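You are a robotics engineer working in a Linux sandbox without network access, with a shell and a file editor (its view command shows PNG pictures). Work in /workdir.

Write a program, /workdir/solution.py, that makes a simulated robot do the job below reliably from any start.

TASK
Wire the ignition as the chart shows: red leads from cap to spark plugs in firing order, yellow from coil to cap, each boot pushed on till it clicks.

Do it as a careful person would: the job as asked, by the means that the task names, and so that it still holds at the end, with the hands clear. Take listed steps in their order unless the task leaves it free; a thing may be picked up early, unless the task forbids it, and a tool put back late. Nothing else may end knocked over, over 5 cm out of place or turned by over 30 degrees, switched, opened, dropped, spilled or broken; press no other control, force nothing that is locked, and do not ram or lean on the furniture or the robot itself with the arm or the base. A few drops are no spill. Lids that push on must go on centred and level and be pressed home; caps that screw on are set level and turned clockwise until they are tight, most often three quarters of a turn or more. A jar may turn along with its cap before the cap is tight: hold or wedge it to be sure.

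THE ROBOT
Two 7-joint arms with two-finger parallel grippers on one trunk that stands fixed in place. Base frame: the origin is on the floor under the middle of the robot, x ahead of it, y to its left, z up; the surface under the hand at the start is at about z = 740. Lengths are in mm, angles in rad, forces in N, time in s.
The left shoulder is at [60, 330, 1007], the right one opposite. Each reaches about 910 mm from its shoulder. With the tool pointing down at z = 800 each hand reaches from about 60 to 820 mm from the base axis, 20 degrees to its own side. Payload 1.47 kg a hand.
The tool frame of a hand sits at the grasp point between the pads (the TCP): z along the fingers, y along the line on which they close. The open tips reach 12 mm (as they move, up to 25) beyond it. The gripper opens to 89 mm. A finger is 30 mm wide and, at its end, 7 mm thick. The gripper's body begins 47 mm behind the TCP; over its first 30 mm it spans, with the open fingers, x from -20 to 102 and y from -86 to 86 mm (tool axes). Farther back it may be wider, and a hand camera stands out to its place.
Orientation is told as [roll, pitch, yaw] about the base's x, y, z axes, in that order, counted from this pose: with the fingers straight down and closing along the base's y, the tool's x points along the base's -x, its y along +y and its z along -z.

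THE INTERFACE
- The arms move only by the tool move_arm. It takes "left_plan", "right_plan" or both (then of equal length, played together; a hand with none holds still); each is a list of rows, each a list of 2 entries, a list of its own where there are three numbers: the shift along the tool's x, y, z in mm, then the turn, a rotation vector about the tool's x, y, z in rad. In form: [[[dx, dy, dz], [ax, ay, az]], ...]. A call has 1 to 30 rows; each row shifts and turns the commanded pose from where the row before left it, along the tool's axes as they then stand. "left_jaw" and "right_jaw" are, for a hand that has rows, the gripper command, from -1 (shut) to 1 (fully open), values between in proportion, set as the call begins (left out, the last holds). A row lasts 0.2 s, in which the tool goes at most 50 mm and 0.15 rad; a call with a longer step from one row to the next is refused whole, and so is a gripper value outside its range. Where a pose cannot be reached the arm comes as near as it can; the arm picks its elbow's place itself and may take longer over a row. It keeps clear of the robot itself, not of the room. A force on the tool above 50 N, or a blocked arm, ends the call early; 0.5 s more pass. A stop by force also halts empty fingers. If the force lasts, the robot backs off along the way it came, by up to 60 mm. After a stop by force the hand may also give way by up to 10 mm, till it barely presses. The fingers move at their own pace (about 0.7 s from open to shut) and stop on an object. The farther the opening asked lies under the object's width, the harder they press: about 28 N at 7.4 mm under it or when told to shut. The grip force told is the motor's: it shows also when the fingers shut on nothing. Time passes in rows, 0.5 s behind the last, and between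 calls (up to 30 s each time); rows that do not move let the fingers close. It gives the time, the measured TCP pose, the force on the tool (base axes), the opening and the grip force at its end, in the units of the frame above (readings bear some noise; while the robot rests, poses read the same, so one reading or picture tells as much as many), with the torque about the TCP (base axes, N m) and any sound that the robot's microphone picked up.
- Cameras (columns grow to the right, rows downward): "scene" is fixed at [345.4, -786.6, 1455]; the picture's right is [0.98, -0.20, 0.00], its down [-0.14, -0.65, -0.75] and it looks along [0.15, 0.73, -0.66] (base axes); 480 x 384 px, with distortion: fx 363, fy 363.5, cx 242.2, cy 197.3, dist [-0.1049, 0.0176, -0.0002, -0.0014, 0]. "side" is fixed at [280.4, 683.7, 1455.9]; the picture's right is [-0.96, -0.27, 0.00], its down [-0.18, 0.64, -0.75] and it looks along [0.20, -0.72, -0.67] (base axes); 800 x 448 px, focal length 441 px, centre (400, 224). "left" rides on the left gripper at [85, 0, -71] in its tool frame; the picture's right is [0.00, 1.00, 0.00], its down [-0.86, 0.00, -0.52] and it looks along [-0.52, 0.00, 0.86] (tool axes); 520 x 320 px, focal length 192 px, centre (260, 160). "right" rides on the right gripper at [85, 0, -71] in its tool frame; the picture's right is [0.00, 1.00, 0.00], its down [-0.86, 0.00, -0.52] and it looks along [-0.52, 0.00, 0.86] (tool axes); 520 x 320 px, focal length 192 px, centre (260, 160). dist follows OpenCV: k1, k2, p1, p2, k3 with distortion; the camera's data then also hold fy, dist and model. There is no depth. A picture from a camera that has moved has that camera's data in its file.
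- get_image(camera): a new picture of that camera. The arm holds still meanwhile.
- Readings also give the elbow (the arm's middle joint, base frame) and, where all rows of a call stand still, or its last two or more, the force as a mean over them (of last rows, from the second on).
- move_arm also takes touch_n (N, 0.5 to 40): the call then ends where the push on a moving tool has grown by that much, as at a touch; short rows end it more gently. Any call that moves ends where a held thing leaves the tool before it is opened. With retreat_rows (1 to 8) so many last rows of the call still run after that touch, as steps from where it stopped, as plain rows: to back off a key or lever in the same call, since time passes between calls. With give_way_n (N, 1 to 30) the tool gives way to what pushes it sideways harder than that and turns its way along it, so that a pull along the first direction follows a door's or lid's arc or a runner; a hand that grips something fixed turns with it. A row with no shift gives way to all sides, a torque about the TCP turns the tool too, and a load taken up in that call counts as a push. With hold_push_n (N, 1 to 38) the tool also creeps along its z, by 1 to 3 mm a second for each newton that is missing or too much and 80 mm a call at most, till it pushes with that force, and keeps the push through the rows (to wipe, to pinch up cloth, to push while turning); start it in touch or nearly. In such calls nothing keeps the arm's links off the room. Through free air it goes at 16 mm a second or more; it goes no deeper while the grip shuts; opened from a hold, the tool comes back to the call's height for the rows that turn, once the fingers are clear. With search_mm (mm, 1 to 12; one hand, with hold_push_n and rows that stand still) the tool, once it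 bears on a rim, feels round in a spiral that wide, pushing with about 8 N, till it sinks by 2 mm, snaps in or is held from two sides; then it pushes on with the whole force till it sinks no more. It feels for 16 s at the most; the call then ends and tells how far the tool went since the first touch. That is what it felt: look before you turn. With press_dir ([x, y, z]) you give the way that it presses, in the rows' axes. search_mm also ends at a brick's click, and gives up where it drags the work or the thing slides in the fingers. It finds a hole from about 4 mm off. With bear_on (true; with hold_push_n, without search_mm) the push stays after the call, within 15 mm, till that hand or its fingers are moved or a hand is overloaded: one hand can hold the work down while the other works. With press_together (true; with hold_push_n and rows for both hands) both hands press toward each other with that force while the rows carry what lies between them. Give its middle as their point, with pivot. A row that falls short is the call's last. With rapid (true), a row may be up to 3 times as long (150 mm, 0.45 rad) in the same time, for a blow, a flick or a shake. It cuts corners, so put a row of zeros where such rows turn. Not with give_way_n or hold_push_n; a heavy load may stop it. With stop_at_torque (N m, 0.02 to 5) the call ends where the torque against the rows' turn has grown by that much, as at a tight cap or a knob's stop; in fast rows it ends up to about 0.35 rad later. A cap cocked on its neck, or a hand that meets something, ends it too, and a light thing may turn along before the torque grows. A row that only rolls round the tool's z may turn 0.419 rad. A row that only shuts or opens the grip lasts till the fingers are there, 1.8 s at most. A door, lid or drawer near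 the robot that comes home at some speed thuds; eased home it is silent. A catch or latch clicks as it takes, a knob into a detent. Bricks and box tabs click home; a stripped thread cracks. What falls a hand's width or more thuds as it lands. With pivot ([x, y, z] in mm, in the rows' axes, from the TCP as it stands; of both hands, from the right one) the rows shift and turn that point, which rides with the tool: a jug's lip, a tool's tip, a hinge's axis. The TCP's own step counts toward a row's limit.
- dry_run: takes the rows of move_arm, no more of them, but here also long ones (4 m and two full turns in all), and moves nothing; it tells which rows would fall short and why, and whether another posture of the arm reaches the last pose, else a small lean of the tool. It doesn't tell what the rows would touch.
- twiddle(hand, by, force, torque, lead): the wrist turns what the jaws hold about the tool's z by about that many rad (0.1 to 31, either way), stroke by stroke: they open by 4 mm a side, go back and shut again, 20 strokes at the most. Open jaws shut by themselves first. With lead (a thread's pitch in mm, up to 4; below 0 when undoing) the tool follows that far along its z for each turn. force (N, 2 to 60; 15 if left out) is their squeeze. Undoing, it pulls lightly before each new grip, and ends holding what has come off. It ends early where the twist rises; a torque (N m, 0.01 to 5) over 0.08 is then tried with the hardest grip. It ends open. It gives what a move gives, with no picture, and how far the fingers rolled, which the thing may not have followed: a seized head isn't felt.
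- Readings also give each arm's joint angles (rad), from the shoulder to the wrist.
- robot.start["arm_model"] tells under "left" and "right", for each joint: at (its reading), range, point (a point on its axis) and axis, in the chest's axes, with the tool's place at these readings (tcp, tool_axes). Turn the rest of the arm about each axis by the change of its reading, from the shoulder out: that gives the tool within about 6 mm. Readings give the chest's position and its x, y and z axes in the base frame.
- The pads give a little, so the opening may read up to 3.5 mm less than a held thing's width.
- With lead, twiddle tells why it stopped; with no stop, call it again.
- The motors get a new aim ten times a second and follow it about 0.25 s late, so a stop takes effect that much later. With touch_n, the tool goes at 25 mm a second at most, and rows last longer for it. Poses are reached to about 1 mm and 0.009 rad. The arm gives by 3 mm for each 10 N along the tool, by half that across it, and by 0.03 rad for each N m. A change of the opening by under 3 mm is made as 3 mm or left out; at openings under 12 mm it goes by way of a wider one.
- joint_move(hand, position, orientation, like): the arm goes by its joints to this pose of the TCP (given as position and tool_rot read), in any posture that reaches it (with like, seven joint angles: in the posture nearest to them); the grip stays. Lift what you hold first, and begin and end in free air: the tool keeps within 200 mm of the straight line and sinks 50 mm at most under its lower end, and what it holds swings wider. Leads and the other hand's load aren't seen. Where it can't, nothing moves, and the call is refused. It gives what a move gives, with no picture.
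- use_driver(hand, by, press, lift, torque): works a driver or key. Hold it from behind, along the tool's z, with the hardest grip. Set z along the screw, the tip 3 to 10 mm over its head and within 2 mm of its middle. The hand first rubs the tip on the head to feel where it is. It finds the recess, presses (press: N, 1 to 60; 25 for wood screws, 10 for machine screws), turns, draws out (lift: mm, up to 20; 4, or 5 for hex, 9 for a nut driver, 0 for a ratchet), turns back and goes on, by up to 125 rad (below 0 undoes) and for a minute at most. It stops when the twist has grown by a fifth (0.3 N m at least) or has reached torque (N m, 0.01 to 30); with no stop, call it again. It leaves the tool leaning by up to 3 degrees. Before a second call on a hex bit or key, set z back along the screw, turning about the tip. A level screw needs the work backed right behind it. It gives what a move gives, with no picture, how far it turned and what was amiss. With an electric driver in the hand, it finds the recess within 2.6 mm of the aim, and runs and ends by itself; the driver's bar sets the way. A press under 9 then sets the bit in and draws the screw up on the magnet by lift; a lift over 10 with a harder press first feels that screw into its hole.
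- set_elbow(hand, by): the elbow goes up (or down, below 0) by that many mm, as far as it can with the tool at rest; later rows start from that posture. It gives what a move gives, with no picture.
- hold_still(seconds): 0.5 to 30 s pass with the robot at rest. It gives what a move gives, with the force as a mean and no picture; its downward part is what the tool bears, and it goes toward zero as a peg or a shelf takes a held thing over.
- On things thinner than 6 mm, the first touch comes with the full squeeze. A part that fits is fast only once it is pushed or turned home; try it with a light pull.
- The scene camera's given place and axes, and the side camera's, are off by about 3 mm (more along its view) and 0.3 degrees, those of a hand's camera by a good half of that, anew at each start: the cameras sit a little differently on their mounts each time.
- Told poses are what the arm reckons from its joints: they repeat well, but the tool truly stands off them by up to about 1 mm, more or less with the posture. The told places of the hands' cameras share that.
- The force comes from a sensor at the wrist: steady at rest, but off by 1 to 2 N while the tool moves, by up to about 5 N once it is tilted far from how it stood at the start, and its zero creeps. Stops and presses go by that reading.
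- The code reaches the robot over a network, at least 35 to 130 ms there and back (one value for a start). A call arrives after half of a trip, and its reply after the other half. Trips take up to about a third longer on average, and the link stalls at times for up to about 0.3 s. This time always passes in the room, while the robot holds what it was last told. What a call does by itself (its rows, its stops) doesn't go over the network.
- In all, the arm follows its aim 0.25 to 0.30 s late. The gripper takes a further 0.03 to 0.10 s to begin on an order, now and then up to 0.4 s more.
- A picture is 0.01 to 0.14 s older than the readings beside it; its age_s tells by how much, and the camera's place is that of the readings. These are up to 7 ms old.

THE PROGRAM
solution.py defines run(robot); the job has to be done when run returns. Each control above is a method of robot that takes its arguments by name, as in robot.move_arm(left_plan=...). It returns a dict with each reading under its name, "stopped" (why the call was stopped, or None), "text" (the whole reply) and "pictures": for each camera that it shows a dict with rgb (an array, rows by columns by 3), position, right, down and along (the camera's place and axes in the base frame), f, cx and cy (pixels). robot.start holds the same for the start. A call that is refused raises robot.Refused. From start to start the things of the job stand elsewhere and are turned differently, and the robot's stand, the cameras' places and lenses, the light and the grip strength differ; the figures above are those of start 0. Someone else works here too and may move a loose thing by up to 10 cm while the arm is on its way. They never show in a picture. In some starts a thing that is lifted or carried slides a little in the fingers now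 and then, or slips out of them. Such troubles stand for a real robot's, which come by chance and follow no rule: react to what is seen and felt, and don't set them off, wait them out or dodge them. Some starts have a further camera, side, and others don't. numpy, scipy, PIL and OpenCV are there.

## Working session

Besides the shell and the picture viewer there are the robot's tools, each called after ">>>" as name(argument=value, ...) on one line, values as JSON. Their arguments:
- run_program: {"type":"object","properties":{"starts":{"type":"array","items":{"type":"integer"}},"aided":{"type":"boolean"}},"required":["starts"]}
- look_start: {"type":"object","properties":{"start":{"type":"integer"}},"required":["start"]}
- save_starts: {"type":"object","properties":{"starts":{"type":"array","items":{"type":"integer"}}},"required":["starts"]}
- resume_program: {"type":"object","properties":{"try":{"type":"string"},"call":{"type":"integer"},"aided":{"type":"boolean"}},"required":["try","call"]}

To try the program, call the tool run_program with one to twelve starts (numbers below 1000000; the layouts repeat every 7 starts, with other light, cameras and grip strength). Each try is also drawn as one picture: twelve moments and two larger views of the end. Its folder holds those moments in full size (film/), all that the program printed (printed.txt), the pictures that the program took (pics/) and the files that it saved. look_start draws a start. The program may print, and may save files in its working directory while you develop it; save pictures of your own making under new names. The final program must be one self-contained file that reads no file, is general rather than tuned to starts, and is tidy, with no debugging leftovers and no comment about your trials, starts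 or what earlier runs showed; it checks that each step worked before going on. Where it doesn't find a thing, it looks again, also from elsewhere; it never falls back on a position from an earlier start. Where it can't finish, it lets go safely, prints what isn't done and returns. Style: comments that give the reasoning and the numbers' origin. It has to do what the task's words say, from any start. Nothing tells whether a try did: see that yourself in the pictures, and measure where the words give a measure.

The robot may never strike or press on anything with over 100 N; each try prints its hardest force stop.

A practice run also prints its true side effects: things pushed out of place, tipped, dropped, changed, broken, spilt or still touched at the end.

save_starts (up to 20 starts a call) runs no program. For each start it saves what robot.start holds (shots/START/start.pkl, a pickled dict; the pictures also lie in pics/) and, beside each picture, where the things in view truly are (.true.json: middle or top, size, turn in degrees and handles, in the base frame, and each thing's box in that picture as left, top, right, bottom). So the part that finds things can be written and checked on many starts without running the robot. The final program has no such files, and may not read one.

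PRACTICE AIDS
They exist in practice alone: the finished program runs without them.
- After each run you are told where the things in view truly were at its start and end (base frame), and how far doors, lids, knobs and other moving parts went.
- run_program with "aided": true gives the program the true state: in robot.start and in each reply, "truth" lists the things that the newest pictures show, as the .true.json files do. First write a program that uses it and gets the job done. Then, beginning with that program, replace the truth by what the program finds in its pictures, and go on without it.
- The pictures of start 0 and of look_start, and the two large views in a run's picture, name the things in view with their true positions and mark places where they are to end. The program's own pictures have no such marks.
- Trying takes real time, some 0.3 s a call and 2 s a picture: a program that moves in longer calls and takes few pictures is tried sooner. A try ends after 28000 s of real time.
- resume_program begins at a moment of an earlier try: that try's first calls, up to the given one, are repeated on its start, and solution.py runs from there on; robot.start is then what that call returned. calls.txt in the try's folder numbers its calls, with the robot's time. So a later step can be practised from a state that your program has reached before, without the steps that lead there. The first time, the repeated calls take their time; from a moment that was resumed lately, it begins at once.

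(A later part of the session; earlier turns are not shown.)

```bash
cd /workdir && wc -l src/*.py && cat src/f_job.py
```

```text
  129 src/a_base.py
  172 src/b_panel.py
  260 src/c_leads.py
  220 src/d_hands.py
  349 src/e_plan.py
  399 src/f_job.py
   78 src/z_dev.py
 1607 total

# ---------------------------------------------------------------------------------- the job

def parked(hand):
    """Out of the other hand's way and over nothing."""
    return make_pose((330, 540 * SIDE[hand], 1000), 0, 30)


def other_hand(hand):
    return 'right' if hand == 'left' else 'left'


class Job:
    MAX_ROUNDS = 70         # ten boots and a dozen drags, with ample room for second tries
    PATIENCE = 30           # drags in a row, after which any lead that can be gripped will do
    HIGH = TABLE_Z + 150    # a boot is carried at this height, over the loops of the finished leads

    def __init__(self, robot):
        self.hands = Hands(robot)
        self.panel = self.table = None
        self.sockets, self.leads = [], []
        self.free_end = {}              # socket -> where the boot meant for it was last seen
        self.carried = {}               # hand -> the grip by which it has lifted a boot
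        self.deeds = []                 # the grips and goals tried since the last boot went on
        self.moves = Counter()          # and the moves, for each berth
        self.failures = 0               # in a row; they vary the viewpoint and the choices

    # ------------------------------------------------------------------ looking

    def find_panel(self):
        """Spots the panel from above, then fits it in two close pictures from each hand."""
        hands = self.hands
        for x, y, lean in ((370, 170, 42), (400, 260, 48), (340, 120, 34), (420, 330, 38)):
            hands.move_both({hand: [make_pose((x, y * side, 1090), 0, lean)] for hand, side in SIDE.items()}, gap=OPEN)
            far = [hands.view(hand) for hand in SIDE]
            guess = spot_panel(far)
            if guess is None:
                continue
            self.table, views = find_table(far), []
            # Before the coil and the cap for the left hand, before the plugs for the right.
            for hand, ys in (('left', (65, -15)), ('right', (-115, -195))):
                hands.move(other_hand(hand), parked(other_hand(hand)))
                pictures = []
                for spot, lean in (((-105, ys[0], 175), 45), ((-90, ys[1], 115), 60)):
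                    hands.move(hand, make_pose(guess.world(spot), guess.yaw, lean))
                    pictures.append(hands.picture(hand))
                hands.side_shift[hand] = camera_side_shift(pictures)
                views += [View(picture, hands.side_shift[hand]) for picture in pictures]
                hands.shift(hand, 110 * UP)
            self.panel = fit_panel(guess, views)
            if self.panel is not None:
                self.panel.origin[2] = TABLE_Z          # it stands on the table; the fit's height was slack only
                self.sockets = self.panel.sockets()
                return
        raise Trouble('the trainer was not found')

    def survey(self):
        """Looks down on the whole table with both hands; after a failure, from somewhere else."""
        x, y = ((355, 170), (375, 260), (340, 130), (385, 210))[self.failures % 4]
        self.hands.move_both({hand: [make_pose((x, y * side, 1090), 0, 22)] for hand, side in SIDE.items()}, gap=OPEN)
        scene = Scene([self.hands.view(hand) for hand in SIDE], self.panel, self.sockets, self.table)
        for socket in self.sockets:
            if socket.filled and scene.shows_empty(socket, self.panel):
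                print('A boot has come off the', socket.name)
                socket.filled = False
        self.leads = self.open_leads(scene)
        return Planner(scene, self.leads, self.panel, self.sockets)

    def open_leads(self, scene):
        """The leads in the scene that still have a boot to be put on."""
        loose = {colour: sum(s.colour == colour and not s.filled and not s.mate.filled for s in self.sockets) // 2
                 for colour in CABLE_LENGTH}
        found = scene.find_leads(loose, self.leads)
        leads = [lead for lead in found if len(lead.boots) == 2]

        def add_lone(colour, kinds, last=None, anchor=None):
            lone = [lead for lead in found if lead.colour == colour and lead.boots[0].kind in kinds
                    and not any(boot.covers(lead.boots[0].middle) for other in leads for boot in other.boots)]
            if lone:
                leads.append(min(lone, key=lambda lead: lead.cost + (0 if last is None else np.linalg.norm(lead.boots[0].middle - last) / 10)))
                leads[-1].anchor = anchor

        # A lead with one end seated shows as a lone boot: the one nearest to where that boot last lay.
        for socket in self.sockets:
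            if socket.mate.filled and not socket.filled:
                add_lone(socket.colour, [socket.boot], self.free_end.get(socket), socket.mate)
        # Any loose lead that is still missing has one end out of sight.
        for colour, count in loose.items():
            for _ in range(count - sum(lead.colour == colour and lead.anchor is None for lead in leads)):
                add_lone(colour, BOOT_LENGTH)
        self.free_end.update({lead.anchor.mate: lead.boots[0].middle for lead in leads if lead.anchor})
        return leads

    def look_again(self, grip, lead, hand):
        """The grip as a close picture shows it. The lead may have been moved since the survey."""
        scene = Scene([self.hands.view(hand)], self.panel, self.sockets, self.table)
        if grip.boot is None:
            steps = grid(np.arange(-6, 6.1, 0.5), [-10.0, -5, 0, 5, 10])
            lines = (grip.spot + steps[:, :1] * heading(grip.yaw + 90))[:, None] + heading(grip.yaw + steps[:, 1:]) * np.arange(-16, 17, 4)[:, None]
            cover = scene.sample(lines)[lead.colour].mean(1)
            if cover.max() < 0.7:
                raise Trouble('the cable is no longer where it was')
            across, turn = steps[cover > 0.95 * cover.max()].mean(0)
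            return replace(grip, spot=grip.spot + across * heading(grip.yaw + 90), yaw=grip.yaw + turn)
        old = grip.boot
        boot = scene.fit_boot(old.kind, old.middle, old.yaw, reach=8.0)
        if boot.fit < min(0.3, 0.8 * old.fit) or boot.cable[lead.colour] < 0.4 * old.cable[lead.colour]:
            raise Trouble('the boot is no longer where it was')
        along = (grip.spot - old.middle) @ heading(old.yaw)
        return replace(grip, spot=boot.middle + along * heading(boot.yaw), yaw=grip.yaw + wrap(boot.yaw - old.yaw), boot=boot)

    def mouth_ahead(self, hand, grip):
        """How far ahead of the TCP the held boot's mouth shows, if its axis is still at the grip's height."""
        view, pose = self.hands.view(hand), self.hands.pose(hand)
        top = TABLE_Z + 2 * BOOT_RADIUS[grip.boot.kind] - grip.pose[2]
        places = grid(np.arange(20, 80, 0.25), np.linspace(-3, 3, 5))
        line = pose[:3] + top * UP + places[:, :1] * heading(pose[3]) + places[:, 1:] * heading(pose[3] + 90)
        brightness = np.minimum(view.at(view.rgb, line)[:, 0], 0.9).reshape(-1, 5).mean(1)
        edge = np.argmax(np.convolve(brightness, [1] * 8 + [-1] * 8, 'valid')) + 7.5
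        return 20 + 0.25 * edge

    # ------------------------------------------------------------------ handling

    def travel(self, routes, **options):
        if not self.hands.move_both(routes, **options):
            raise Trouble(self.hands.reply['stopped'] or 'an arm fell short of its goal')

    def take(self, hand, grip, lead):
        """Looks closely, comes down round the lead and shuts the fingers. Gives the grip as made."""
        hands = self.hands
        grip = self.look_again(grip, lead, hand)
        self.travel({hand: [grip.route[1], grip.above(24.0)]}, step=30.0, gap=grip.opening)
        hands.move(hand, grip.pose, step=5.0, touch_n=8)
        if hands.pose(hand)[2] > grip.pose[2] + 2.5:
            hands.move(hand, grip.route[1])
            raise Trouble('a finger landed on something')
        hands.set_gap(hand, 0)
        # The rubber gives: a boot reads 13 to 19 mm, a cable about 5.
        if not (10 < hands.gap(hand) < 21.5 if grip.boot else 2 < hands.gap(hand) < 9):
            hands.set_gap(hand, OPEN)
            hands.move(hand, grip.route[1])
            raise Trouble('the fingers did not shut on the lead alone')
        grip.pose = hands.pose(hand)
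        return grip

    def let_go(self, hand):
        self.hands.set_gap(hand, OPEN)
        self.hands.shift(hand, 140 * UP)

    def drag(self, hand, grip, lead, route):
        """A lead slides with under 1 N. The hand lets go where it meets more than would pull a boot off."""
        grip = self.take(hand, grip, lead)
        if not self.hands.move(hand, moved(grip.pose, 6 * UP), *route[1:], step=10.0, touch_n=7):
            print('   drag ended', self.hands.pose(hand) - route[-1], self.hands.reply[hand + '_wrist_force'])
        self.let_go(hand)

    def lift(self, hand, grip, lead, route):
        grip = self.carried[hand] = self.take(hand, grip, lead)
        self.lay_anew(hand, [moved(grip.pose, 30 * UP), *route[1:]])

    def lay_anew(self, hand, route):
        """Raises the held lead in two legs, feeling for a snag, and lays it down. Where the arm falls short
        of a pose, the lead only lands less neatly."""
        for leg, pose in enumerate(route[:-1]):
            self.hands.move(hand, pose, **{'step': 10.0, 'touch_n': 9} if leg < 2 else {'step': 18.0})
            if self.hands.reply['stopped']:
                raise Trouble(self.hands.reply['stopped'])
        self.hands.move(hand, route[-1], step=8.0, touch_n=7)
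        del self.carried[hand]
        self.let_go(hand)

    def rake(self, hand, hook, lead, route):
        """The fingers feel their way in and down; the next survey tells whether the cable came along."""
        hands = self.hands
        _, low, over, down = hook.route
        self.travel({hand: [moved(low, 25 * UP)]}, step=20.0, gap=0)
        hands.move(hand, low, over, step=8.0, touch_n=5)
        hands.shift(hand, (down - over)[:3] - 2 * self.panel.axes[0], step=4.0, touch_n=5)
        height = max(hands.pose(hand)[2] - down[2], 0) + 0.8
        hands.move(hand, moved(route[-1], height * UP), step=8.0, touch_n=12)
        hands.move(hand, moved(route[-1], 20 * UP), moved(route[-1], 140 * UP), step=30.0)

    def at_socket(self, grip, socket, depth):
        """The pose that has the held boot this far on the terminal."""
        return grip.carrying(socket.tip + depth * self.panel.axes[0], self.panel.yaw, socket.roll)

    def carry_route(self, pose, grip, socket):
        """From this pose up, round to the socket's line, and down before it."""
        stand = self.at_socket(grip, socket, -socket.stand_off)
        way_up = np.cos(np.radians(socket.roll)) * UP - np.sin(np.radians(socket.roll)) * self.panel.axes[1]
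        over = moved(stand, way_up * max(self.HIGH - stand[2], 2.5 * socket.roll, 0) / way_up[2])
        lifted = pose + 0.15 * (over - pose)
        return [make_pose((*lifted[:2], over[2]), *lifted[3:]), over, stand]

    def waiting_route(self, grip):
        """For the yellow lead's second boot while the first goes on the coil: over the red loops, clear of
        the other hand, and turned so that the cable between the two makes an easy arc."""
        wait = grip.carrying(self.panel.world((-150, -100, 150)), self.panel.yaw - 60)
        return [make_pose((*grip.pose[:2], self.HIGH), grip.yaw, grip.lean), wait, wait]

    def plug(self, lead, tasks):
        """Takes a boot with each hand named, then brings them to their sockets one after the other.
        tasks gives the grip and the socket for each hand."""
        hands = self.hands
        for hand, (grip, socket) in tasks.items():
            self.travel({hand: [grip.lookout]})
            self.carried[hand] = self.take(hand, grip, lead)
        self.travel({hand: [moved(grip.pose, 30 * UP)] for hand, grip in self.carried.items()}, step=12.0)
        print('   ahead', [(round((g.boot.mouth - g.pose[:3]) @ heading(g.yaw), 1), self.mouth_ahead(h, g), hands.gap(h)) for h, g in self.carried.items()])
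        for hand, (_, socket) in tasks.items():
            grip = self.carried[hand]
            routes = {other: self.waiting_route(held) for other, held in self.carried.items()}
            routes[hand] = self.carry_route(hands.pose(hand), grip, socket)
            self.travel({other: route[:2] for other, route in routes.items()}, step=25.0)
            print('   later', self.mouth_ahead(hand, grip), hands.gap(hand))
            self.travel({hand: routes[hand][2:]}, step=12.0)
            self.push_on(hand, grip, socket)
            socket.filled = True
            self.free_end[socket.mate] = max((boot.middle for boot in lead.boots), key=lambda end: np.linalg.norm(end - grip.boot.middle))
            self.withdraw(hand)

    def push_on(self, hand, grip, socket):
        """Pushes the held boot on till it clicks. A first, light push tells the bore from the rim."""
        hands, inward, depth = self.hands, self.panel.axes[0], BOOT_DEPTH[socket.boot]
        hands.latched = False
        # The bore takes the terminal from 3 mm off. A boot pivots up or down between the pads, hardly sideways.
        for across, up in ((0, 0), (0, -3), (0, 3), (3, 0), (-3, 0), (0, -6), (0, 6)):
            aim = moved(self.at_socket(grip, socket, 0.0), across * self.panel.axes[1] + up * UP)
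            self.travel({hand: [moved(aim, -10 * inward)]}, step=20.0)
            hands.move(hand, moved(aim, (depth + 8) * inward), step=5.0, touch_n=8)
            print('   sunk', (hands.pose(hand) - aim).round(1), hands.reply[hand + '_wrist_force'])
            if hands.reply['stopped'] and (hands.pose(hand) - aim)[:3] @ inward > 0.4 * depth:
                hands.press(hand, aim, inward, latched=True)
                print('   push', (hands.pose(hand) - aim).round(1), hands.reply[hand + '_wrist_force'], hands.latched)
            if hands.latched:
                return
            hands.move(hand, moved(aim, -10 * inward), step=8.0)
        hands.move(hand, *self.carry_route(hands.pose(hand), grip, socket)[:0:-1], step=15.0)
        raise Trouble(f'the boot did not go on the {socket.name}')

    def take_back(self, planner, socket):
        """Pulls a boot off again and lays its lead down anew. That brings the other end into the open,
        also from among the finished loops or from over the table's edge."""
        hands, berth = self.hands, planner.vacant_berth(socket)
        grip = work_grip(socket.colour, Boot(socket.boot, berth.place + BOOT_RADIUS[socket.boot] * UP, wrap(berth.way + 180), 1.0, {}))
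        seat = self.at_socket(grip, socket, BOOT_DEPTH[socket.boot])
        way_in = self.way_out(seat)[::-1] + [seat]
        way_up = self.carry_route(grip.pose, grip, socket)[:0:-1]
        way_up.append(planner.hanging(way_up[-1]))
        for laying, hand in itertools.product(planner.layings(grip, 12.0, berth.way, berth, socket.colour), (socket.hand, other_hand(socket.hand))):
            if self.set_out({hand: way_in + way_up + laying}):
                break
        else:
            raise Trouble(f'the boot on the {socket.name} is out of reach')
        print('take back', hand, socket.name, laying[-1].round())
        self.travel({hand: way_in[1:2]}, gap=ROUND_BOOT)
        hands.move(hand, seat, step=5.0, touch_n=8)
        hands.set_gap(hand, 0)
        hands.latched = True
        if 10 < hands.gap(hand) < 21.5:
            hands.press(hand, seat, -self.panel.axes[0], latched=False)
        self.carried[hand] = grip
        if hands.latched:
            self.withdraw(hand)
            raise Trouble(f'the boot did not come off the {socket.name}')
        socket.filled = False
        self.moves.clear()
        self.travel({hand: way_up[:1]}, step=12.0)
        self.lay_anew(hand, way_up[1:] + laying)

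    def way_out(self, seat):
        """Straight back along the fingers, between the neighbouring boots, and then up."""
        out = moved(seat, -45 * tool_axes(seat)[:, 2])
        return [out, moved(out, 70 * UP - 30 * self.panel.axes[0])]

    def withdraw(self, hand):
        del self.carried[hand]
        self.hands.set_gap(hand, ROUND_BOOT)
        self.hands.move(hand, *self.way_out(self.hands.pose(hand)), step=25.0)
        if self.carried:
            self.travel({hand: [parked(hand)]})

    def clear_hands(self):
        """Lays what is still carried back where it was taken, and brings the hands up."""
        hands = self.hands
        routes = {}
        for hand, grip in self.carried.items():
            if hands.gap(hand) > 2:
                now = hands.pose(hand)
                rise = np.clip(np.linalg.norm(now[:2] - grip.pose[:2]), 0, self.HIGH - grip.pose[2])
                routes[hand] = [moved(now, max(grip.pose[2] + rise - now[2], 0) * UP), moved(grip.pose, rise * UP), moved(grip.pose, 20 * UP)]
        if routes and hands.move_both(routes, step=25.0):
            for hand in routes:
                hands.move(hand, moved(self.carried[hand].pose, 2 * UP), step=6.0, touch_n=6)
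        self.carried.clear()
        for hand in SIDE:
            if hands.pose(hand)[2] < TABLE_Z + 160:
                self.let_go(hand)

    # ------------------------------------------------------------------ choosing

    def set_out(self, routes):
        """Readies the arms for these routes, sends the first hand on its way and parks an idle one.
        Declines what is out of reach, and what has twice been done before to no avail."""
        deed = np.hstack([[100 * SIDE[hand], *route[2], *route[-1]] for hand, route in routes.items()])
        if sum(len(old) == len(deed) and np.abs(old - deed).max() < 8 for old in self.deeds) >= 2:
            return False
        postures = {hand: self.hands.posture_for(hand, route) for hand, route in routes.items()}
        if any(joints is None for joints in postures.values()):
            return False
        self.deeds.append(deed)
        for hand in SIDE:
            self.hands.take_posture(hand, postures[hand] if hand in routes else self.hands.posture_for(hand, [parked(hand)]))
        self.travel({hand: routes.get(hand, [parked(hand)])[:1] for hand in SIDE}, gap=OPEN)
        return True

    def try_move(self, planner, chores, forced=False):
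        """Makes the first move that can be made for one of these boots, if there is one."""
        for lead, boot in chores:
            for kind, grip, route in planner.moves(lead, boot, forced):
                for hand in sorted(SIDE, key=lambda hand: -SIDE[hand] * (grip.spot[1] + route[-1][1])):
                    if self.set_out({hand: grip.route + route}):
                        print(kind + 'F' * forced, hand, lead.colour, boot.kind, boot.middle[:2].round(), 'by', grip.boot and grip.boot.kind, 'raised' * grip.raised, grip.spot[:2].round(), round(grip.yaw), grip.lean, route[-1][:4].round())
                        self.moves[planner.berths[boot].name] += 1
                        {'drag': self.drag, 'rake': self.rake, 'lift': self.lift}[kind](hand, grip, lead, route)
                        return True
        return False

    def try_plug(self, planner, socket, lead):
        """Takes this lead to the socket, if it can be gripped. The yellow one is too short to stay on the
        table with one end seated: it would spring out over the edge. So each hand takes one of its boots."""
        if lead.colour == 'yellow' and lead.anchor is None:
            left, right = (work_grip(lead.colour, boot) for boot in sorted(lead.boots, key=lambda boot: -boot.middle[1]))
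            options = [{'left': (left, socket), 'right': (right, socket.mate)}]
        else:
            options = [{hand: (work_grip(lead.colour, boot), socket)} for boot in lead.boots if boot.kind == socket.boot
                       for hand in (socket.hand, other_hand(socket.hand))]
        for tasks in options:
            routes = {}
            for hand, (grip, goal) in tasks.items():
                route = grip.route + (self.waiting_route(grip) if routes else [])
                routes[hand] = route + self.carry_route(route[-1], grip, goal) + [self.at_socket(grip, goal, BOOT_DEPTH[goal.boot] + 10)]
            if all(planner.is_free(grip, lead) for grip, _ in tasks.values()) and self.set_out(routes):
                print('plug', [(hand, goal.name, grip.boot.middle.round(), round(grip.yaw)) for hand, (grip, goal) in tasks.items()])
                self.plug(lead, tasks)
                self.moves.clear()
                self.deeds.clear()
                return True
        return False

    def round(self, planner, socket):
        """One deed toward filling this socket."""
        anchor = socket.mate if socket.mate.filled else None
        # The lead nearest the panel goes first: its loop then hangs behind those that still wait.
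        choices = [lead for lead in planner.leads[::-1] if lead.anchor is anchor and lead.colour == socket.colour]
        chores = planner.chores(self.moves)
        amiss = [chore for chore in chores if not planner.lies_well(*chore)]
        if anchor is None and amiss and sum(self.moves.values()) < self.PATIENCE:
            if self.try_move(planner, chores) or self.try_move(planner, amiss, forced=True):
                return
        if any(self.try_plug(planner, socket, lead) for lead in choices if anchor or len(lead.boots) == 2):
            return
        own = [(lead, boot) for lead in choices for boot in lead.boots]
        # A red lead's free end may be dragged to a better place; the yellow lead is too stiff to stay there.
        if anchor and (socket.colour == 'yellow' or self.failures or sum(self.moves.values()) >= 3):
            self.take_back(planner, anchor)
        elif not self.try_move(planner, own, forced=anchor is None):
            raise Trouble(f'the lead for the {socket.name} ' + ('cannot be gripped' if own else 'is not to be seen'))

    def work(self):
        self.find_panel()
        for _ in range(self.MAX_ROUNDS):
            try:
                planner = self.survey()
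                socket = next((socket for socket in self.sockets if not socket.filled), None)
                if socket is None:
                    return
                self.round(planner, socket)
                self.failures = 0
            except Trouble as trouble:
                print('Trying again:', trouble)
                self.failures += 1
                if self.failures > 6:
                    raise
                self.clear_hands()
        raise Trouble('too many tries')


def run(robot):
    job = Job(robot)
    try:
        job.work()
    except Trouble as trouble:
        print('Giving up:', trouble)
    job.clear_hands()
    job.hands.move_both({hand: [parked(hand)] for hand in SIDE})
    for socket in job.sockets:
        if not socket.filled:
            print('Not done: no boot on the', socket.name)
```

```bash
cd /workdir && cat src/e_plan.py
```

```text
# ---------------------------------------------------------------------------------- planning

@dataclass(eq=False)
class Grip:
    spot: np.ndarray        # the point of the lead that comes between the pads
    yaw: float
    lean: float
    boot: Boot = None       # None for a grip on the cable
    slanted: bool = False   # come in along the fingers, not from straight above
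    raised: bool = False    # stop at the boot's middle, over any cable that lies beside it

    @cached_property
    def pose(self):
        """The fingers' lowest corner (at lean 0, their end) stands at the spot, just off the table.
        On the thin cable it has to be right on the table to get under its middle."""
        a = np.radians(self.lean)
        ahead = TIP_Z * np.sin(a) - TIP_HALF * np.cos(a) * (self.lean > 0)
        clearance = 2 * CABLE_RADIUS if self.raised else 1.5 if self.boot else 0.0
        height = TIP_Z * np.cos(a) + TIP_HALF * np.sin(a) + clearance
        return make_pose((*(self.spot - ahead * heading(self.yaw))[:2], TABLE_Z + height), self.yaw, self.lean)

    def above(self, height):
        way = -tool_axes(self.pose)[:, 2] if self.slanted else UP
        return moved(self.pose, way * height / way[2])

    @property
    def opening(self):
        return ROUND_BOOT if self.boot else ROUND_CABLE

    @property
    def lookout(self):
        return looking_at(self.spot, self.yaw, 270.0, np.clip(self.lean - 15.0, 0.0, 25.0))

    @property
    def route(self):
        return [self.lookout, self.above(100.0 - 50 * self.slanted), self.pose]

    @property
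    def footprint(self):
        """Where the open fingers come within 15 mm of the table, low enough to land on a lead."""
        a, half = np.radians(self.lean), self.opening / 2 + 6
        back, front = (14 * np.tan(a), min(2 * TIP_HALF * np.cos(a), 14 / np.tan(a))) if self.lean else (TIP_HALF, TIP_HALF)
        places = grid(np.linspace(-back - 20 * self.slanted, front, 7), np.linspace(-half, half, 8))
        return self.spot + places[:, :1] * heading(self.yaw) + places[:, 1:] * heading(self.yaw + 90)

    @property
    def mouth(self):
        """The held boot's mouth in the tool's frame. The fingers centre it, and lift it by 0.7 mm as they shut."""
        ahead = (self.boot.mouth - self.pose[:3]) @ heading(self.yaw)
        return (ahead * heading(self.yaw) + (self.boot.middle[2] + 0.7 - self.pose[2]) * UP) @ tool_axes(self.pose)

    def carrying(self, place, yaw, roll=0.0):
        """The pose that has the held boot level, with its mouth at this place."""
        pose = make_pose(place, yaw, self.lean, roll)
        return moved(pose, -tool_axes(pose) @ self.mouth)


class Hook(Grip):
    """No hold at all: the shut fingers reach in under the terminals, come down behind a cable and rake it out."""

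    # How far in (x) their corner gets along the panel (y), measured by touch: least at the cap and the coil.
    REACH = {-345: 70, -320: 28, -115: 28, -60: 44, 0: 22, 65: 56, 85: 46, 130: 22, 190: 62}

    @property
    def route(self):
        return [moved(self.pose, height * UP - back * heading(self.yaw)) for back, height in ((80, 120), (80, 12), (0, 12), (0, 0))]


# How a boot is held for pushing on: the lean, and how far behind the mouth the fingers' corner is.
# The pads stay behind the part that takes the terminal, and the lean keeps the camera off the panel.
# With the yellow lead it is less: the two hands then clear each other, and the knuckles the red cables.
WORK_GRIP = {('red', 'short'): (30.0, 38.0), ('red', 'long'): (30.0, 43.0), ('yellow', 'short'): (15.0, 49.0)}


def work_grip(colour, boot):
    lean, behind = WORK_GRIP[colour, boot.kind]
    return Grip(boot.mouth - behind * heading(boot.yaw), boot.yaw, lean, boot)


@dataclass(eq=False)
class Berth:
    """Where a boot is to lie until its turn: its middle, and the way its cable leaves it."""
    name: tuple
    place: np.ndarray
    way: float

    def miss(self, point):
        """How far a point is off: the way of the cable, and to either side."""
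        return (point - self.place) @ heading(self.way), abs((point - self.place) @ heading(self.way + 90))


def span(colour):
    """A straight lead's length between the middles of its boots."""
    return CABLE_LENGTH[colour] + 50.0


def rolled(pose, share=1.0):
    """Tips a raised hand back toward the trunk, which lets it reach farther across. The lead that it
    holds, 16 mm beyond the TCP, only turns about its own axis."""
    tipped = pose - make_pose((0, 0, 0), 0, 0, 55 * share * np.sin(np.radians(pose[3])))
    return moved(tipped, 16 * (tool_axes(pose) - tool_axes(tipped))[:, 2])


def drag_routes(pose, shift, turn):
    """From a grip up over the other boots (19 mm high) and down again: straight, or round the panel's corner."""
    end = moved(pose, shift, turn)
    return [[moved(pose, 6 * UP), moved(pose, corner + 28 * UP, turn / 3), moved(end, 28 * UP), moved(end, 2 * UP)]
            for corner in (shift / 3, shift * ([1, 0, 0] if shift[0] < 0 else [0, 1, 0]))]


class Planner:
    """Knows from one survey what is in the way, where the leads should wait, and how to get them there.

    Finished red leads hang in loops between the cap and the last plug. So the loose ones wait side by
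    side in lanes that run through under those loops, with a boot showing on either side. From there a
    short boot goes straight to the cap and hardly stirs the rest. The yellow lead waits off to the left.

    A lead that is near its lane is dragged there. One that is far off or crossed by another is lifted
    till it hangs free, and laid down anew: dragged, it would take the others along.
    """

    # In the panel's frame. The last lane leaves room for the hand's 62 mm half width before the terminals.
    LAST_LANE, SHORT_Y, LONG_Y = -90.0, 100.0, -440.0
    YELLOW_WAITING = (-205.0, 455.0, 0.0), (160.0, 365.0, 0.0)
    YELLOW_READY = (-170.0, 430.0, 0.0), (-212.0, 60.0, 0.0)        # where the right hand reaches its near end
    # For the free boot of a lead that has its other one on the cap: in its reach, behind the lanes in use.
    FREE_END = (-85.0, -405.0, 0.0), 112.0
    HANG = 546.0            # from this height a red lead clears the table by 45 mm, the yellow one the panel too

    def __init__(self, scene, leads, panel, sockets):
        self.panel, self.table = panel, scene.table
        self.leads = sorted(leads, key=lambda lead: (lead.colour == 'red', panel.local(lead.path)[:, 0].mean()))
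        self.solid = panel.world(np.vstack([
            grid(*[np.linspace(a, b, int((b - a) / 12) + 2) for a, b in zip(low, high)]) for low, high in panel.solids(sockets)]))
        # The cable of a seated boot leaves it level and has sunk to the table after some 170 mm.
        run = np.arange(0, 150, 10.0)[:, None]
        self.arches = np.vstack([np.zeros((0, 3))] + [socket.rear(panel) - run * panel.axes[0] - (run / 170) ** 2 * (socket.tip[2] - TABLE_Z) * UP
                                                      for socket in sockets if socket.filled])
        # Colour that belongs to no loose lead is the loop of a finished one; rubber may be a missed boot.
        spots = grid(np.arange(self.table[0] + 12, scene.far, 4.0), np.arange(self.table[1], self.table[2], 4.0), [TABLE_Z + 5])
        shown = scene.sample(spots)
        stray = self.distances(spots, [part for lead in leads for part in (lead.path, lead.rubber)]) > 10
        self.stray_cable = spots[stray & (np.maximum(shown['red'], shown['yellow']) > 0.45)]
        self.stray_rubber = spots[stray & (shown['dark'] > 0.9)]
        self.reds_done = all(socket.filled for socket in sockets if socket.colour == 'red')
        first = panel.local(np.array([self.table[0] + 42, panel.origin[1], TABLE_Z]))[0]
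        self.lanes = [self.lane(k, (x, self.SHORT_Y, 0), (x, self.LONG_Y, 0)) for k, x in enumerate(np.linspace(first, self.LAST_LANE, 4))]
        self.yellow_lane = self.lane('yellow', *self.YELLOW_READY if self.reds_done else self.YELLOW_WAITING)
        self.berths = dict(self.assign_berths())

    # ------------------------------------------------------------------ where things lie and belong

    def lane(self, name, left, right):
        """The two berths of a lane."""
        left, right = self.panel.world([left, right])
        return Berth((name, 'left'), left, float(yaw_of(right - left))), Berth((name, 'right'), right, float(yaw_of(left - right)))

    def assign_berths(self):
        """The loose red leads keep their order from front to back, in the lanes nearest to them."""
        reds = [lead for lead in self.leads if lead.colour == 'red' and lead.anchor is None]
        lanes = min(itertools.combinations(self.lanes, len(reds)),
                    key=lambda lanes: sum(left.miss(lead.path.mean(0))[1] ** 2 for lead, (left, _) in zip(reds, lanes)))
        for lead in self.leads:
            for boot in lead.boots:
                if lead.anchor is not None:
                    place, way = self.FREE_END
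                    yield boot, Berth((lead.colour, 'free end'), self.panel.world(place), self.panel.yaw + way)
                elif lead.colour == 'red':
                    yield boot, lanes[reds.index(lead)][boot.kind == 'long']
                else:
                    yield boot, self.yellow_lane[int(boot.middle[1] < lead.path[:, 1].mean())]

    @staticmethod
    def distances(points, parts):
        """How far, seen from above, each point is from the nearest of these sets of points."""
        return cKDTree(np.vstack([*parts, np.full(3, 1e4)])[:, :2]).query(points[:, :2])[0]

    def room(self, points, lead):
        """How far each point is from the cables and from the boots of all but this lead."""
        others = [other for other in self.leads if other is not lead]
        return (self.distances(points, [other.path for other in others] + [self.stray_cable]),
                self.distances(points, [other.rubber for other in others] + [self.stray_rubber]))

    def loose_gap(self, points, lead=None):
        """How near the other loose leads come to these points."""
        return self.distances(points, [other.path for other in self.leads if other is not lead and other.anchor is None]).min()

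    def lane_room(self, berth, colour, lead=None):
        return self.loose_gap(berth.place + np.outer(np.arange(-60, span(colour) + 60, 8), heading(berth.way)), lead)

    def vacant_berth(self, socket):
        """Where to lay a boot that is taken off this socket: for a red one a free lane, well off the table's edge."""
        if socket.colour == 'yellow':
            return self.yellow_lane[socket.hand == 'right']
        return max((self.lanes[k][socket.boot == 'long'] for k in (2, 3, 1, 0)), key=lambda berth: min(self.lane_room(berth, 'red'), 25))

    def is_free(self, grip, lead):
        """Whether the hand can come down to this grip. A finger is thicker at a boot's height than at its end."""
        cables, boots = self.room(grip.footprint, lead)
        clear = boots.min() > 6 if grip.raised else boots.min() > 10 and cables.min() > 6
        return clear and grip.spot[0] > self.table[0] + 5 and not hand_meets(self.solid, grip.route)

    def is_behind_lanes(self, point, by=15.0):
        return self.panel.local(point)[0] > self.LAST_LANE + by

    def waits(self, lead):
        return lead.colour == 'yellow' and lead.anchor is None and not self.reds_done

    def lies_well(self, lead, boot):
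        """Whether a boot is near its berth, off the table's edge, and could be taken for pushing on.
        Till its turn the yellow lead only has to be out of the way; its far end may be out of sight."""
        if self.waits(lead):
            points = np.vstack([lead.path[:30], lead.rubber])
            return self.panel.local(points)[:, 1].min() > self.SHORT_Y + 130 and points[:, 0].min() > self.table[0]
        inward, across = self.berths[boot].miss(boot.middle)
        return (abs(inward) < 40 and across < 50 and boot.middle[0] > self.table[0] + 28
                and len(lead.boots) + bool(lead.anchor) == 2 and self.is_free(work_grip(lead.colour, boot), lead))

    def is_astray(self, lead):
        """Whether a loose lead is partly hidden, crossed, turned round, far off its lane or in under the terminals."""
        misses = np.array([self.berths[boot].miss(boot.middle) for boot in lead.boots])
        return lead.anchor is None and (len(lead.boots) < 2 or self.loose_gap(lead.path, lead) < 5 or np.any(misses > [400, 55])
                                        or any(self.is_behind_lanes(boot.middle, 30) for boot in lead.boots))

    def chores(self, tries):
        """The boots of loose leads that should be moved, each with its lead, lane by lane. Mere pulls along
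        a lane come later, since boots that lie abreast are harder to grip; and last come the boots that have
        had their share of moves. tries counts the moves by the berths' names."""
        found = []
        for rank, lead in enumerate(self.leads):
            for boot in lead.boots if lead.anchor is None else ():
                berth, well = self.berths[boot], self.lies_well(lead, boot)
                inward, across = berth.miss(boot.middle)
                if not well or (inward > 25 or across > 11) and not self.waits(lead):
                    # A boot well off its lane goes before the pull on the other end, which would draw it in.
                    found.append(((tries[berth.name] // (1 if well else 4), across <= 11, rank, across <= 25, -inward), lead, boot))
        return [chore[1:] for chore in sorted(found, key=lambda chore: chore[0])]

    # ------------------------------------------------------------------ how to move them

    def moves(self, lead, boot, forced):
        """Ways to bring a boot toward its berth, the best first: (kind, grip, poses).
        Forced moves are for a boot that nothing else helps; they may disturb the other leads."""
        astray = self.is_astray(lead)
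        if astray and not forced and self.lane_room(self.goal(lead, boot), lead.colour, lead) < 15:
            return
        lifts = self.lifts(lead) if astray or forced and lead.anchor is None else ()
        drags = self.drags(lead, boot, forced)
        for kind, grip, route in itertools.chain(*(lifts, drags) if astray else (drags, lifts)):
            # A cable in the air gives way to the fingers; a rake goes in under the terminals on purpose.
            obstacles = [self.solid] * (kind != 'rake') + [self.arches] * (kind == 'rake' or not forced)
            if not hand_meets(np.vstack(obstacles), grip.route + route + [moved(route[-1], 140 * UP)]):
                yield kind, grip, route

    def goal(self, lead, boot):
        """Where a lifted boot goes. Either yellow one may go to the left, where the hand then has it by the edge."""
        return self.yellow_lane[0] if lead.colour == 'yellow' else self.berths[boot]

    def holds(self, lead, boot):
        """Grips to move this boot by: each with its distance from the boot along the lead, and the way
        in which the lead runs on from there."""
        def on_boot(held):
            for raised, along, turn in itertools.product((False, True), (4.0, BOOT_LENGTH[held.kind] / 2 - 4), (0, 180)):
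                yield Grip(held.middle + along * heading(held.yaw), wrap(held.yaw + turn), 0.0, held, raised=raised)
            yield Grip(held.middle - 5 * heading(held.yaw), held.yaw, 55.0, held)
            yield Grip(held.middle, wrap(held.yaw + 180), 55.0, held, slanted=True)

        for grip in on_boot(boot):
            yield grip, (boot.middle - grip.spot) @ heading(boot.yaw), boot.yaw + 180
        path = lead.path if boot is lead.boots[0] else lead.path[::-1]
        # A lone boot's trace is only sure near that boot.
        for i in range(2, len(path) - 2 if len(lead.boots) == 2 else 20, 2):
            distance, way = BOOT_LENGTH[boot.kind] / 2 + i * Scene.STEP, float(yaw_of(path[i + 2] - path[i - 2]))
            for turn in (0, 180) if 4 <= i < len(path) - 4 else ():     # clear of the lead's own boots
                yield Grip(path[i], wrap(way + turn), 0.0), distance, way
            if self.is_behind_lanes(boot.middle) and self.is_behind_lanes(path[i]) and abs(heading(way) @ self.panel.axes[1]) > 0.7:
                # The fingers' slanting underside meets the cable 11 mm from their corner.
                yield Hook(path[i] + 13 * self.panel.axes[0], self.panel.yaw, 58.0), distance, way
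        for other in lead.boots:
            for grip in on_boot(other) if other is not boot else ():
                yield grip, CABLE_LENGTH[lead.colour] + BOOT_LENGTH[boot.kind] / 2 + np.linalg.norm(grip.spot - other.rear), other.yaw

    @staticmethod
    def rank(hold):
        """Grips on or near the boot are best. A rake is less exact, so it ranks like one 100 mm farther off."""
        grip, distance, *_ = hold
        return max(distance, 20) + 30 * grip.raised + 100 * isinstance(grip, Hook)

    def drags(self, lead, boot, forced):
        for grip, distance, way in sorted(self.holds(lead, boot), key=self.rank):
            if isinstance(grip, Hook):
                yield from (('rake', grip, route) for route in self.rake_routes(grip, lead, forced))
            elif not self.waits(lead):
                shift, turn = self.drag_step(grip, distance, way, lead, boot)
                if max(np.linalg.norm(shift), abs(turn) * (distance < 100)) > 5 + distance / 15 and self.is_free(grip, lead):
                    yield from (('drag', grip, route) for route in drag_routes(grip.pose, shift, turn))

    def drag_step(self, grip, distance, way, lead, boot):
        """The shift and turn that take the gripped part to its own place in the lane.

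        The cable is stiff and the boots roll, so the lead follows much like a rod. But a long stretch
        that is pushed bows out to either side; the part then only goes sideways."""
        berth = self.berths[boot]
        shift = (berth.place + distance * heading(berth.way) - grip.spot) * [1, 1, 0]
        along = shift @ heading(berth.way)
        if lead.anchor is None and (distance if along < 0 else span(lead.colour) - distance) > 130:
            shift -= along * heading(berth.way)
        return shift, float(np.clip(wrap(berth.way - way), -100, 100))

    def rake_routes(self, hook, lead, forced):
        """The stroke out to the last lane. Unless it is forced, it stops short of other leads, and is only
        made where the fingers get well behind the cable."""
        x, y, _ = self.panel.local(hook.spot)
        if x > np.interp(y, *zip(*Hook.REACH.items())) + 7 * forced:
            return []
        strokes = np.arange(10.0, x - self.LAST_LANE - 8, 4.0)
        room = np.minimum(*self.room(hook.spot - np.outer(strokes + 12, self.panel.axes[0]), lead))
        strokes = strokes[forced | (np.minimum.accumulate(room) > 22)]
        return [[moved(hook.pose, -strokes[-1] * self.panel.axes[0])]] if len(strokes) >= 4 else []

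    def lifts(self, lead):
        """The hand rises toward the lead's far end, so that it peels the lead off the table."""
        holds = [(*hold, boot) for boot in lead.boots for hold in self.holds(lead, boot)]
        for grip, distance, way, boot in sorted(holds, key=self.rank):
            if distance < span(lead.colour) / 2 and not isinstance(grip, Hook) and self.is_free(grip, lead):
                far = next((other.middle for other in lead.boots if other is not boot), grip.spot)
                peel = [moved(grip.pose, 30 * UP), self.hanging(moved(grip.pose, 0.6 * (far - grip.spot)))]
                for route in self.layings(grip, distance, way, self.goal(lead, boot), lead.colour):
                    yield 'lift', grip, peel + route

    def hanging(self, pose):
        """Over this pose, high enough for a lead to hang free, and between the table's edge and the terminals."""
        x, y, _ = self.panel.local(pose[:3])
        return rolled(make_pose(self.panel.world((np.clip(x, -170, self.LAST_LANE), y, self.HANG)), *pose[3:]))

    def layings(self, grip, distance, way, berth, colour):
        """Routes that lay a hanging lead down in its lane; for an arm that cannot reach across, farther out along it.

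        From a level hand the stiff cable arcs some 160 mm outward and hangs 70 mm less than its length. Its
        far boot is set on the table first. The hand then comes down the lane, keeping the cable just taut."""
        # A lead that has to be turned round swings by the side away from the panel.
        turn = (berth.way - self.panel.yaw) % 360 - (way - self.panel.yaw) % 360
        turn = wrap(turn) if abs(turn) > 200 else turn
        along, tail = heading(berth.way), span(colour) - distance
        for short_by in (0, 60, 120, 180) if colour == 'red' else (0,):
            end = replace(grip, spot=berth.place + (distance - short_by) * along, yaw=grip.yaw + turn).pose
            yield [self.hanging(moved(end, (tail - 180) * along)), rolled(moved(end, (tail - 130) * along + (tail - 70) * UP)),
                   rolled(moved(end, tail * (0.42 * along + 0.58 * UP)), 0.5), moved(end, 28 * UP), moved(end, 2 * UP)]
```

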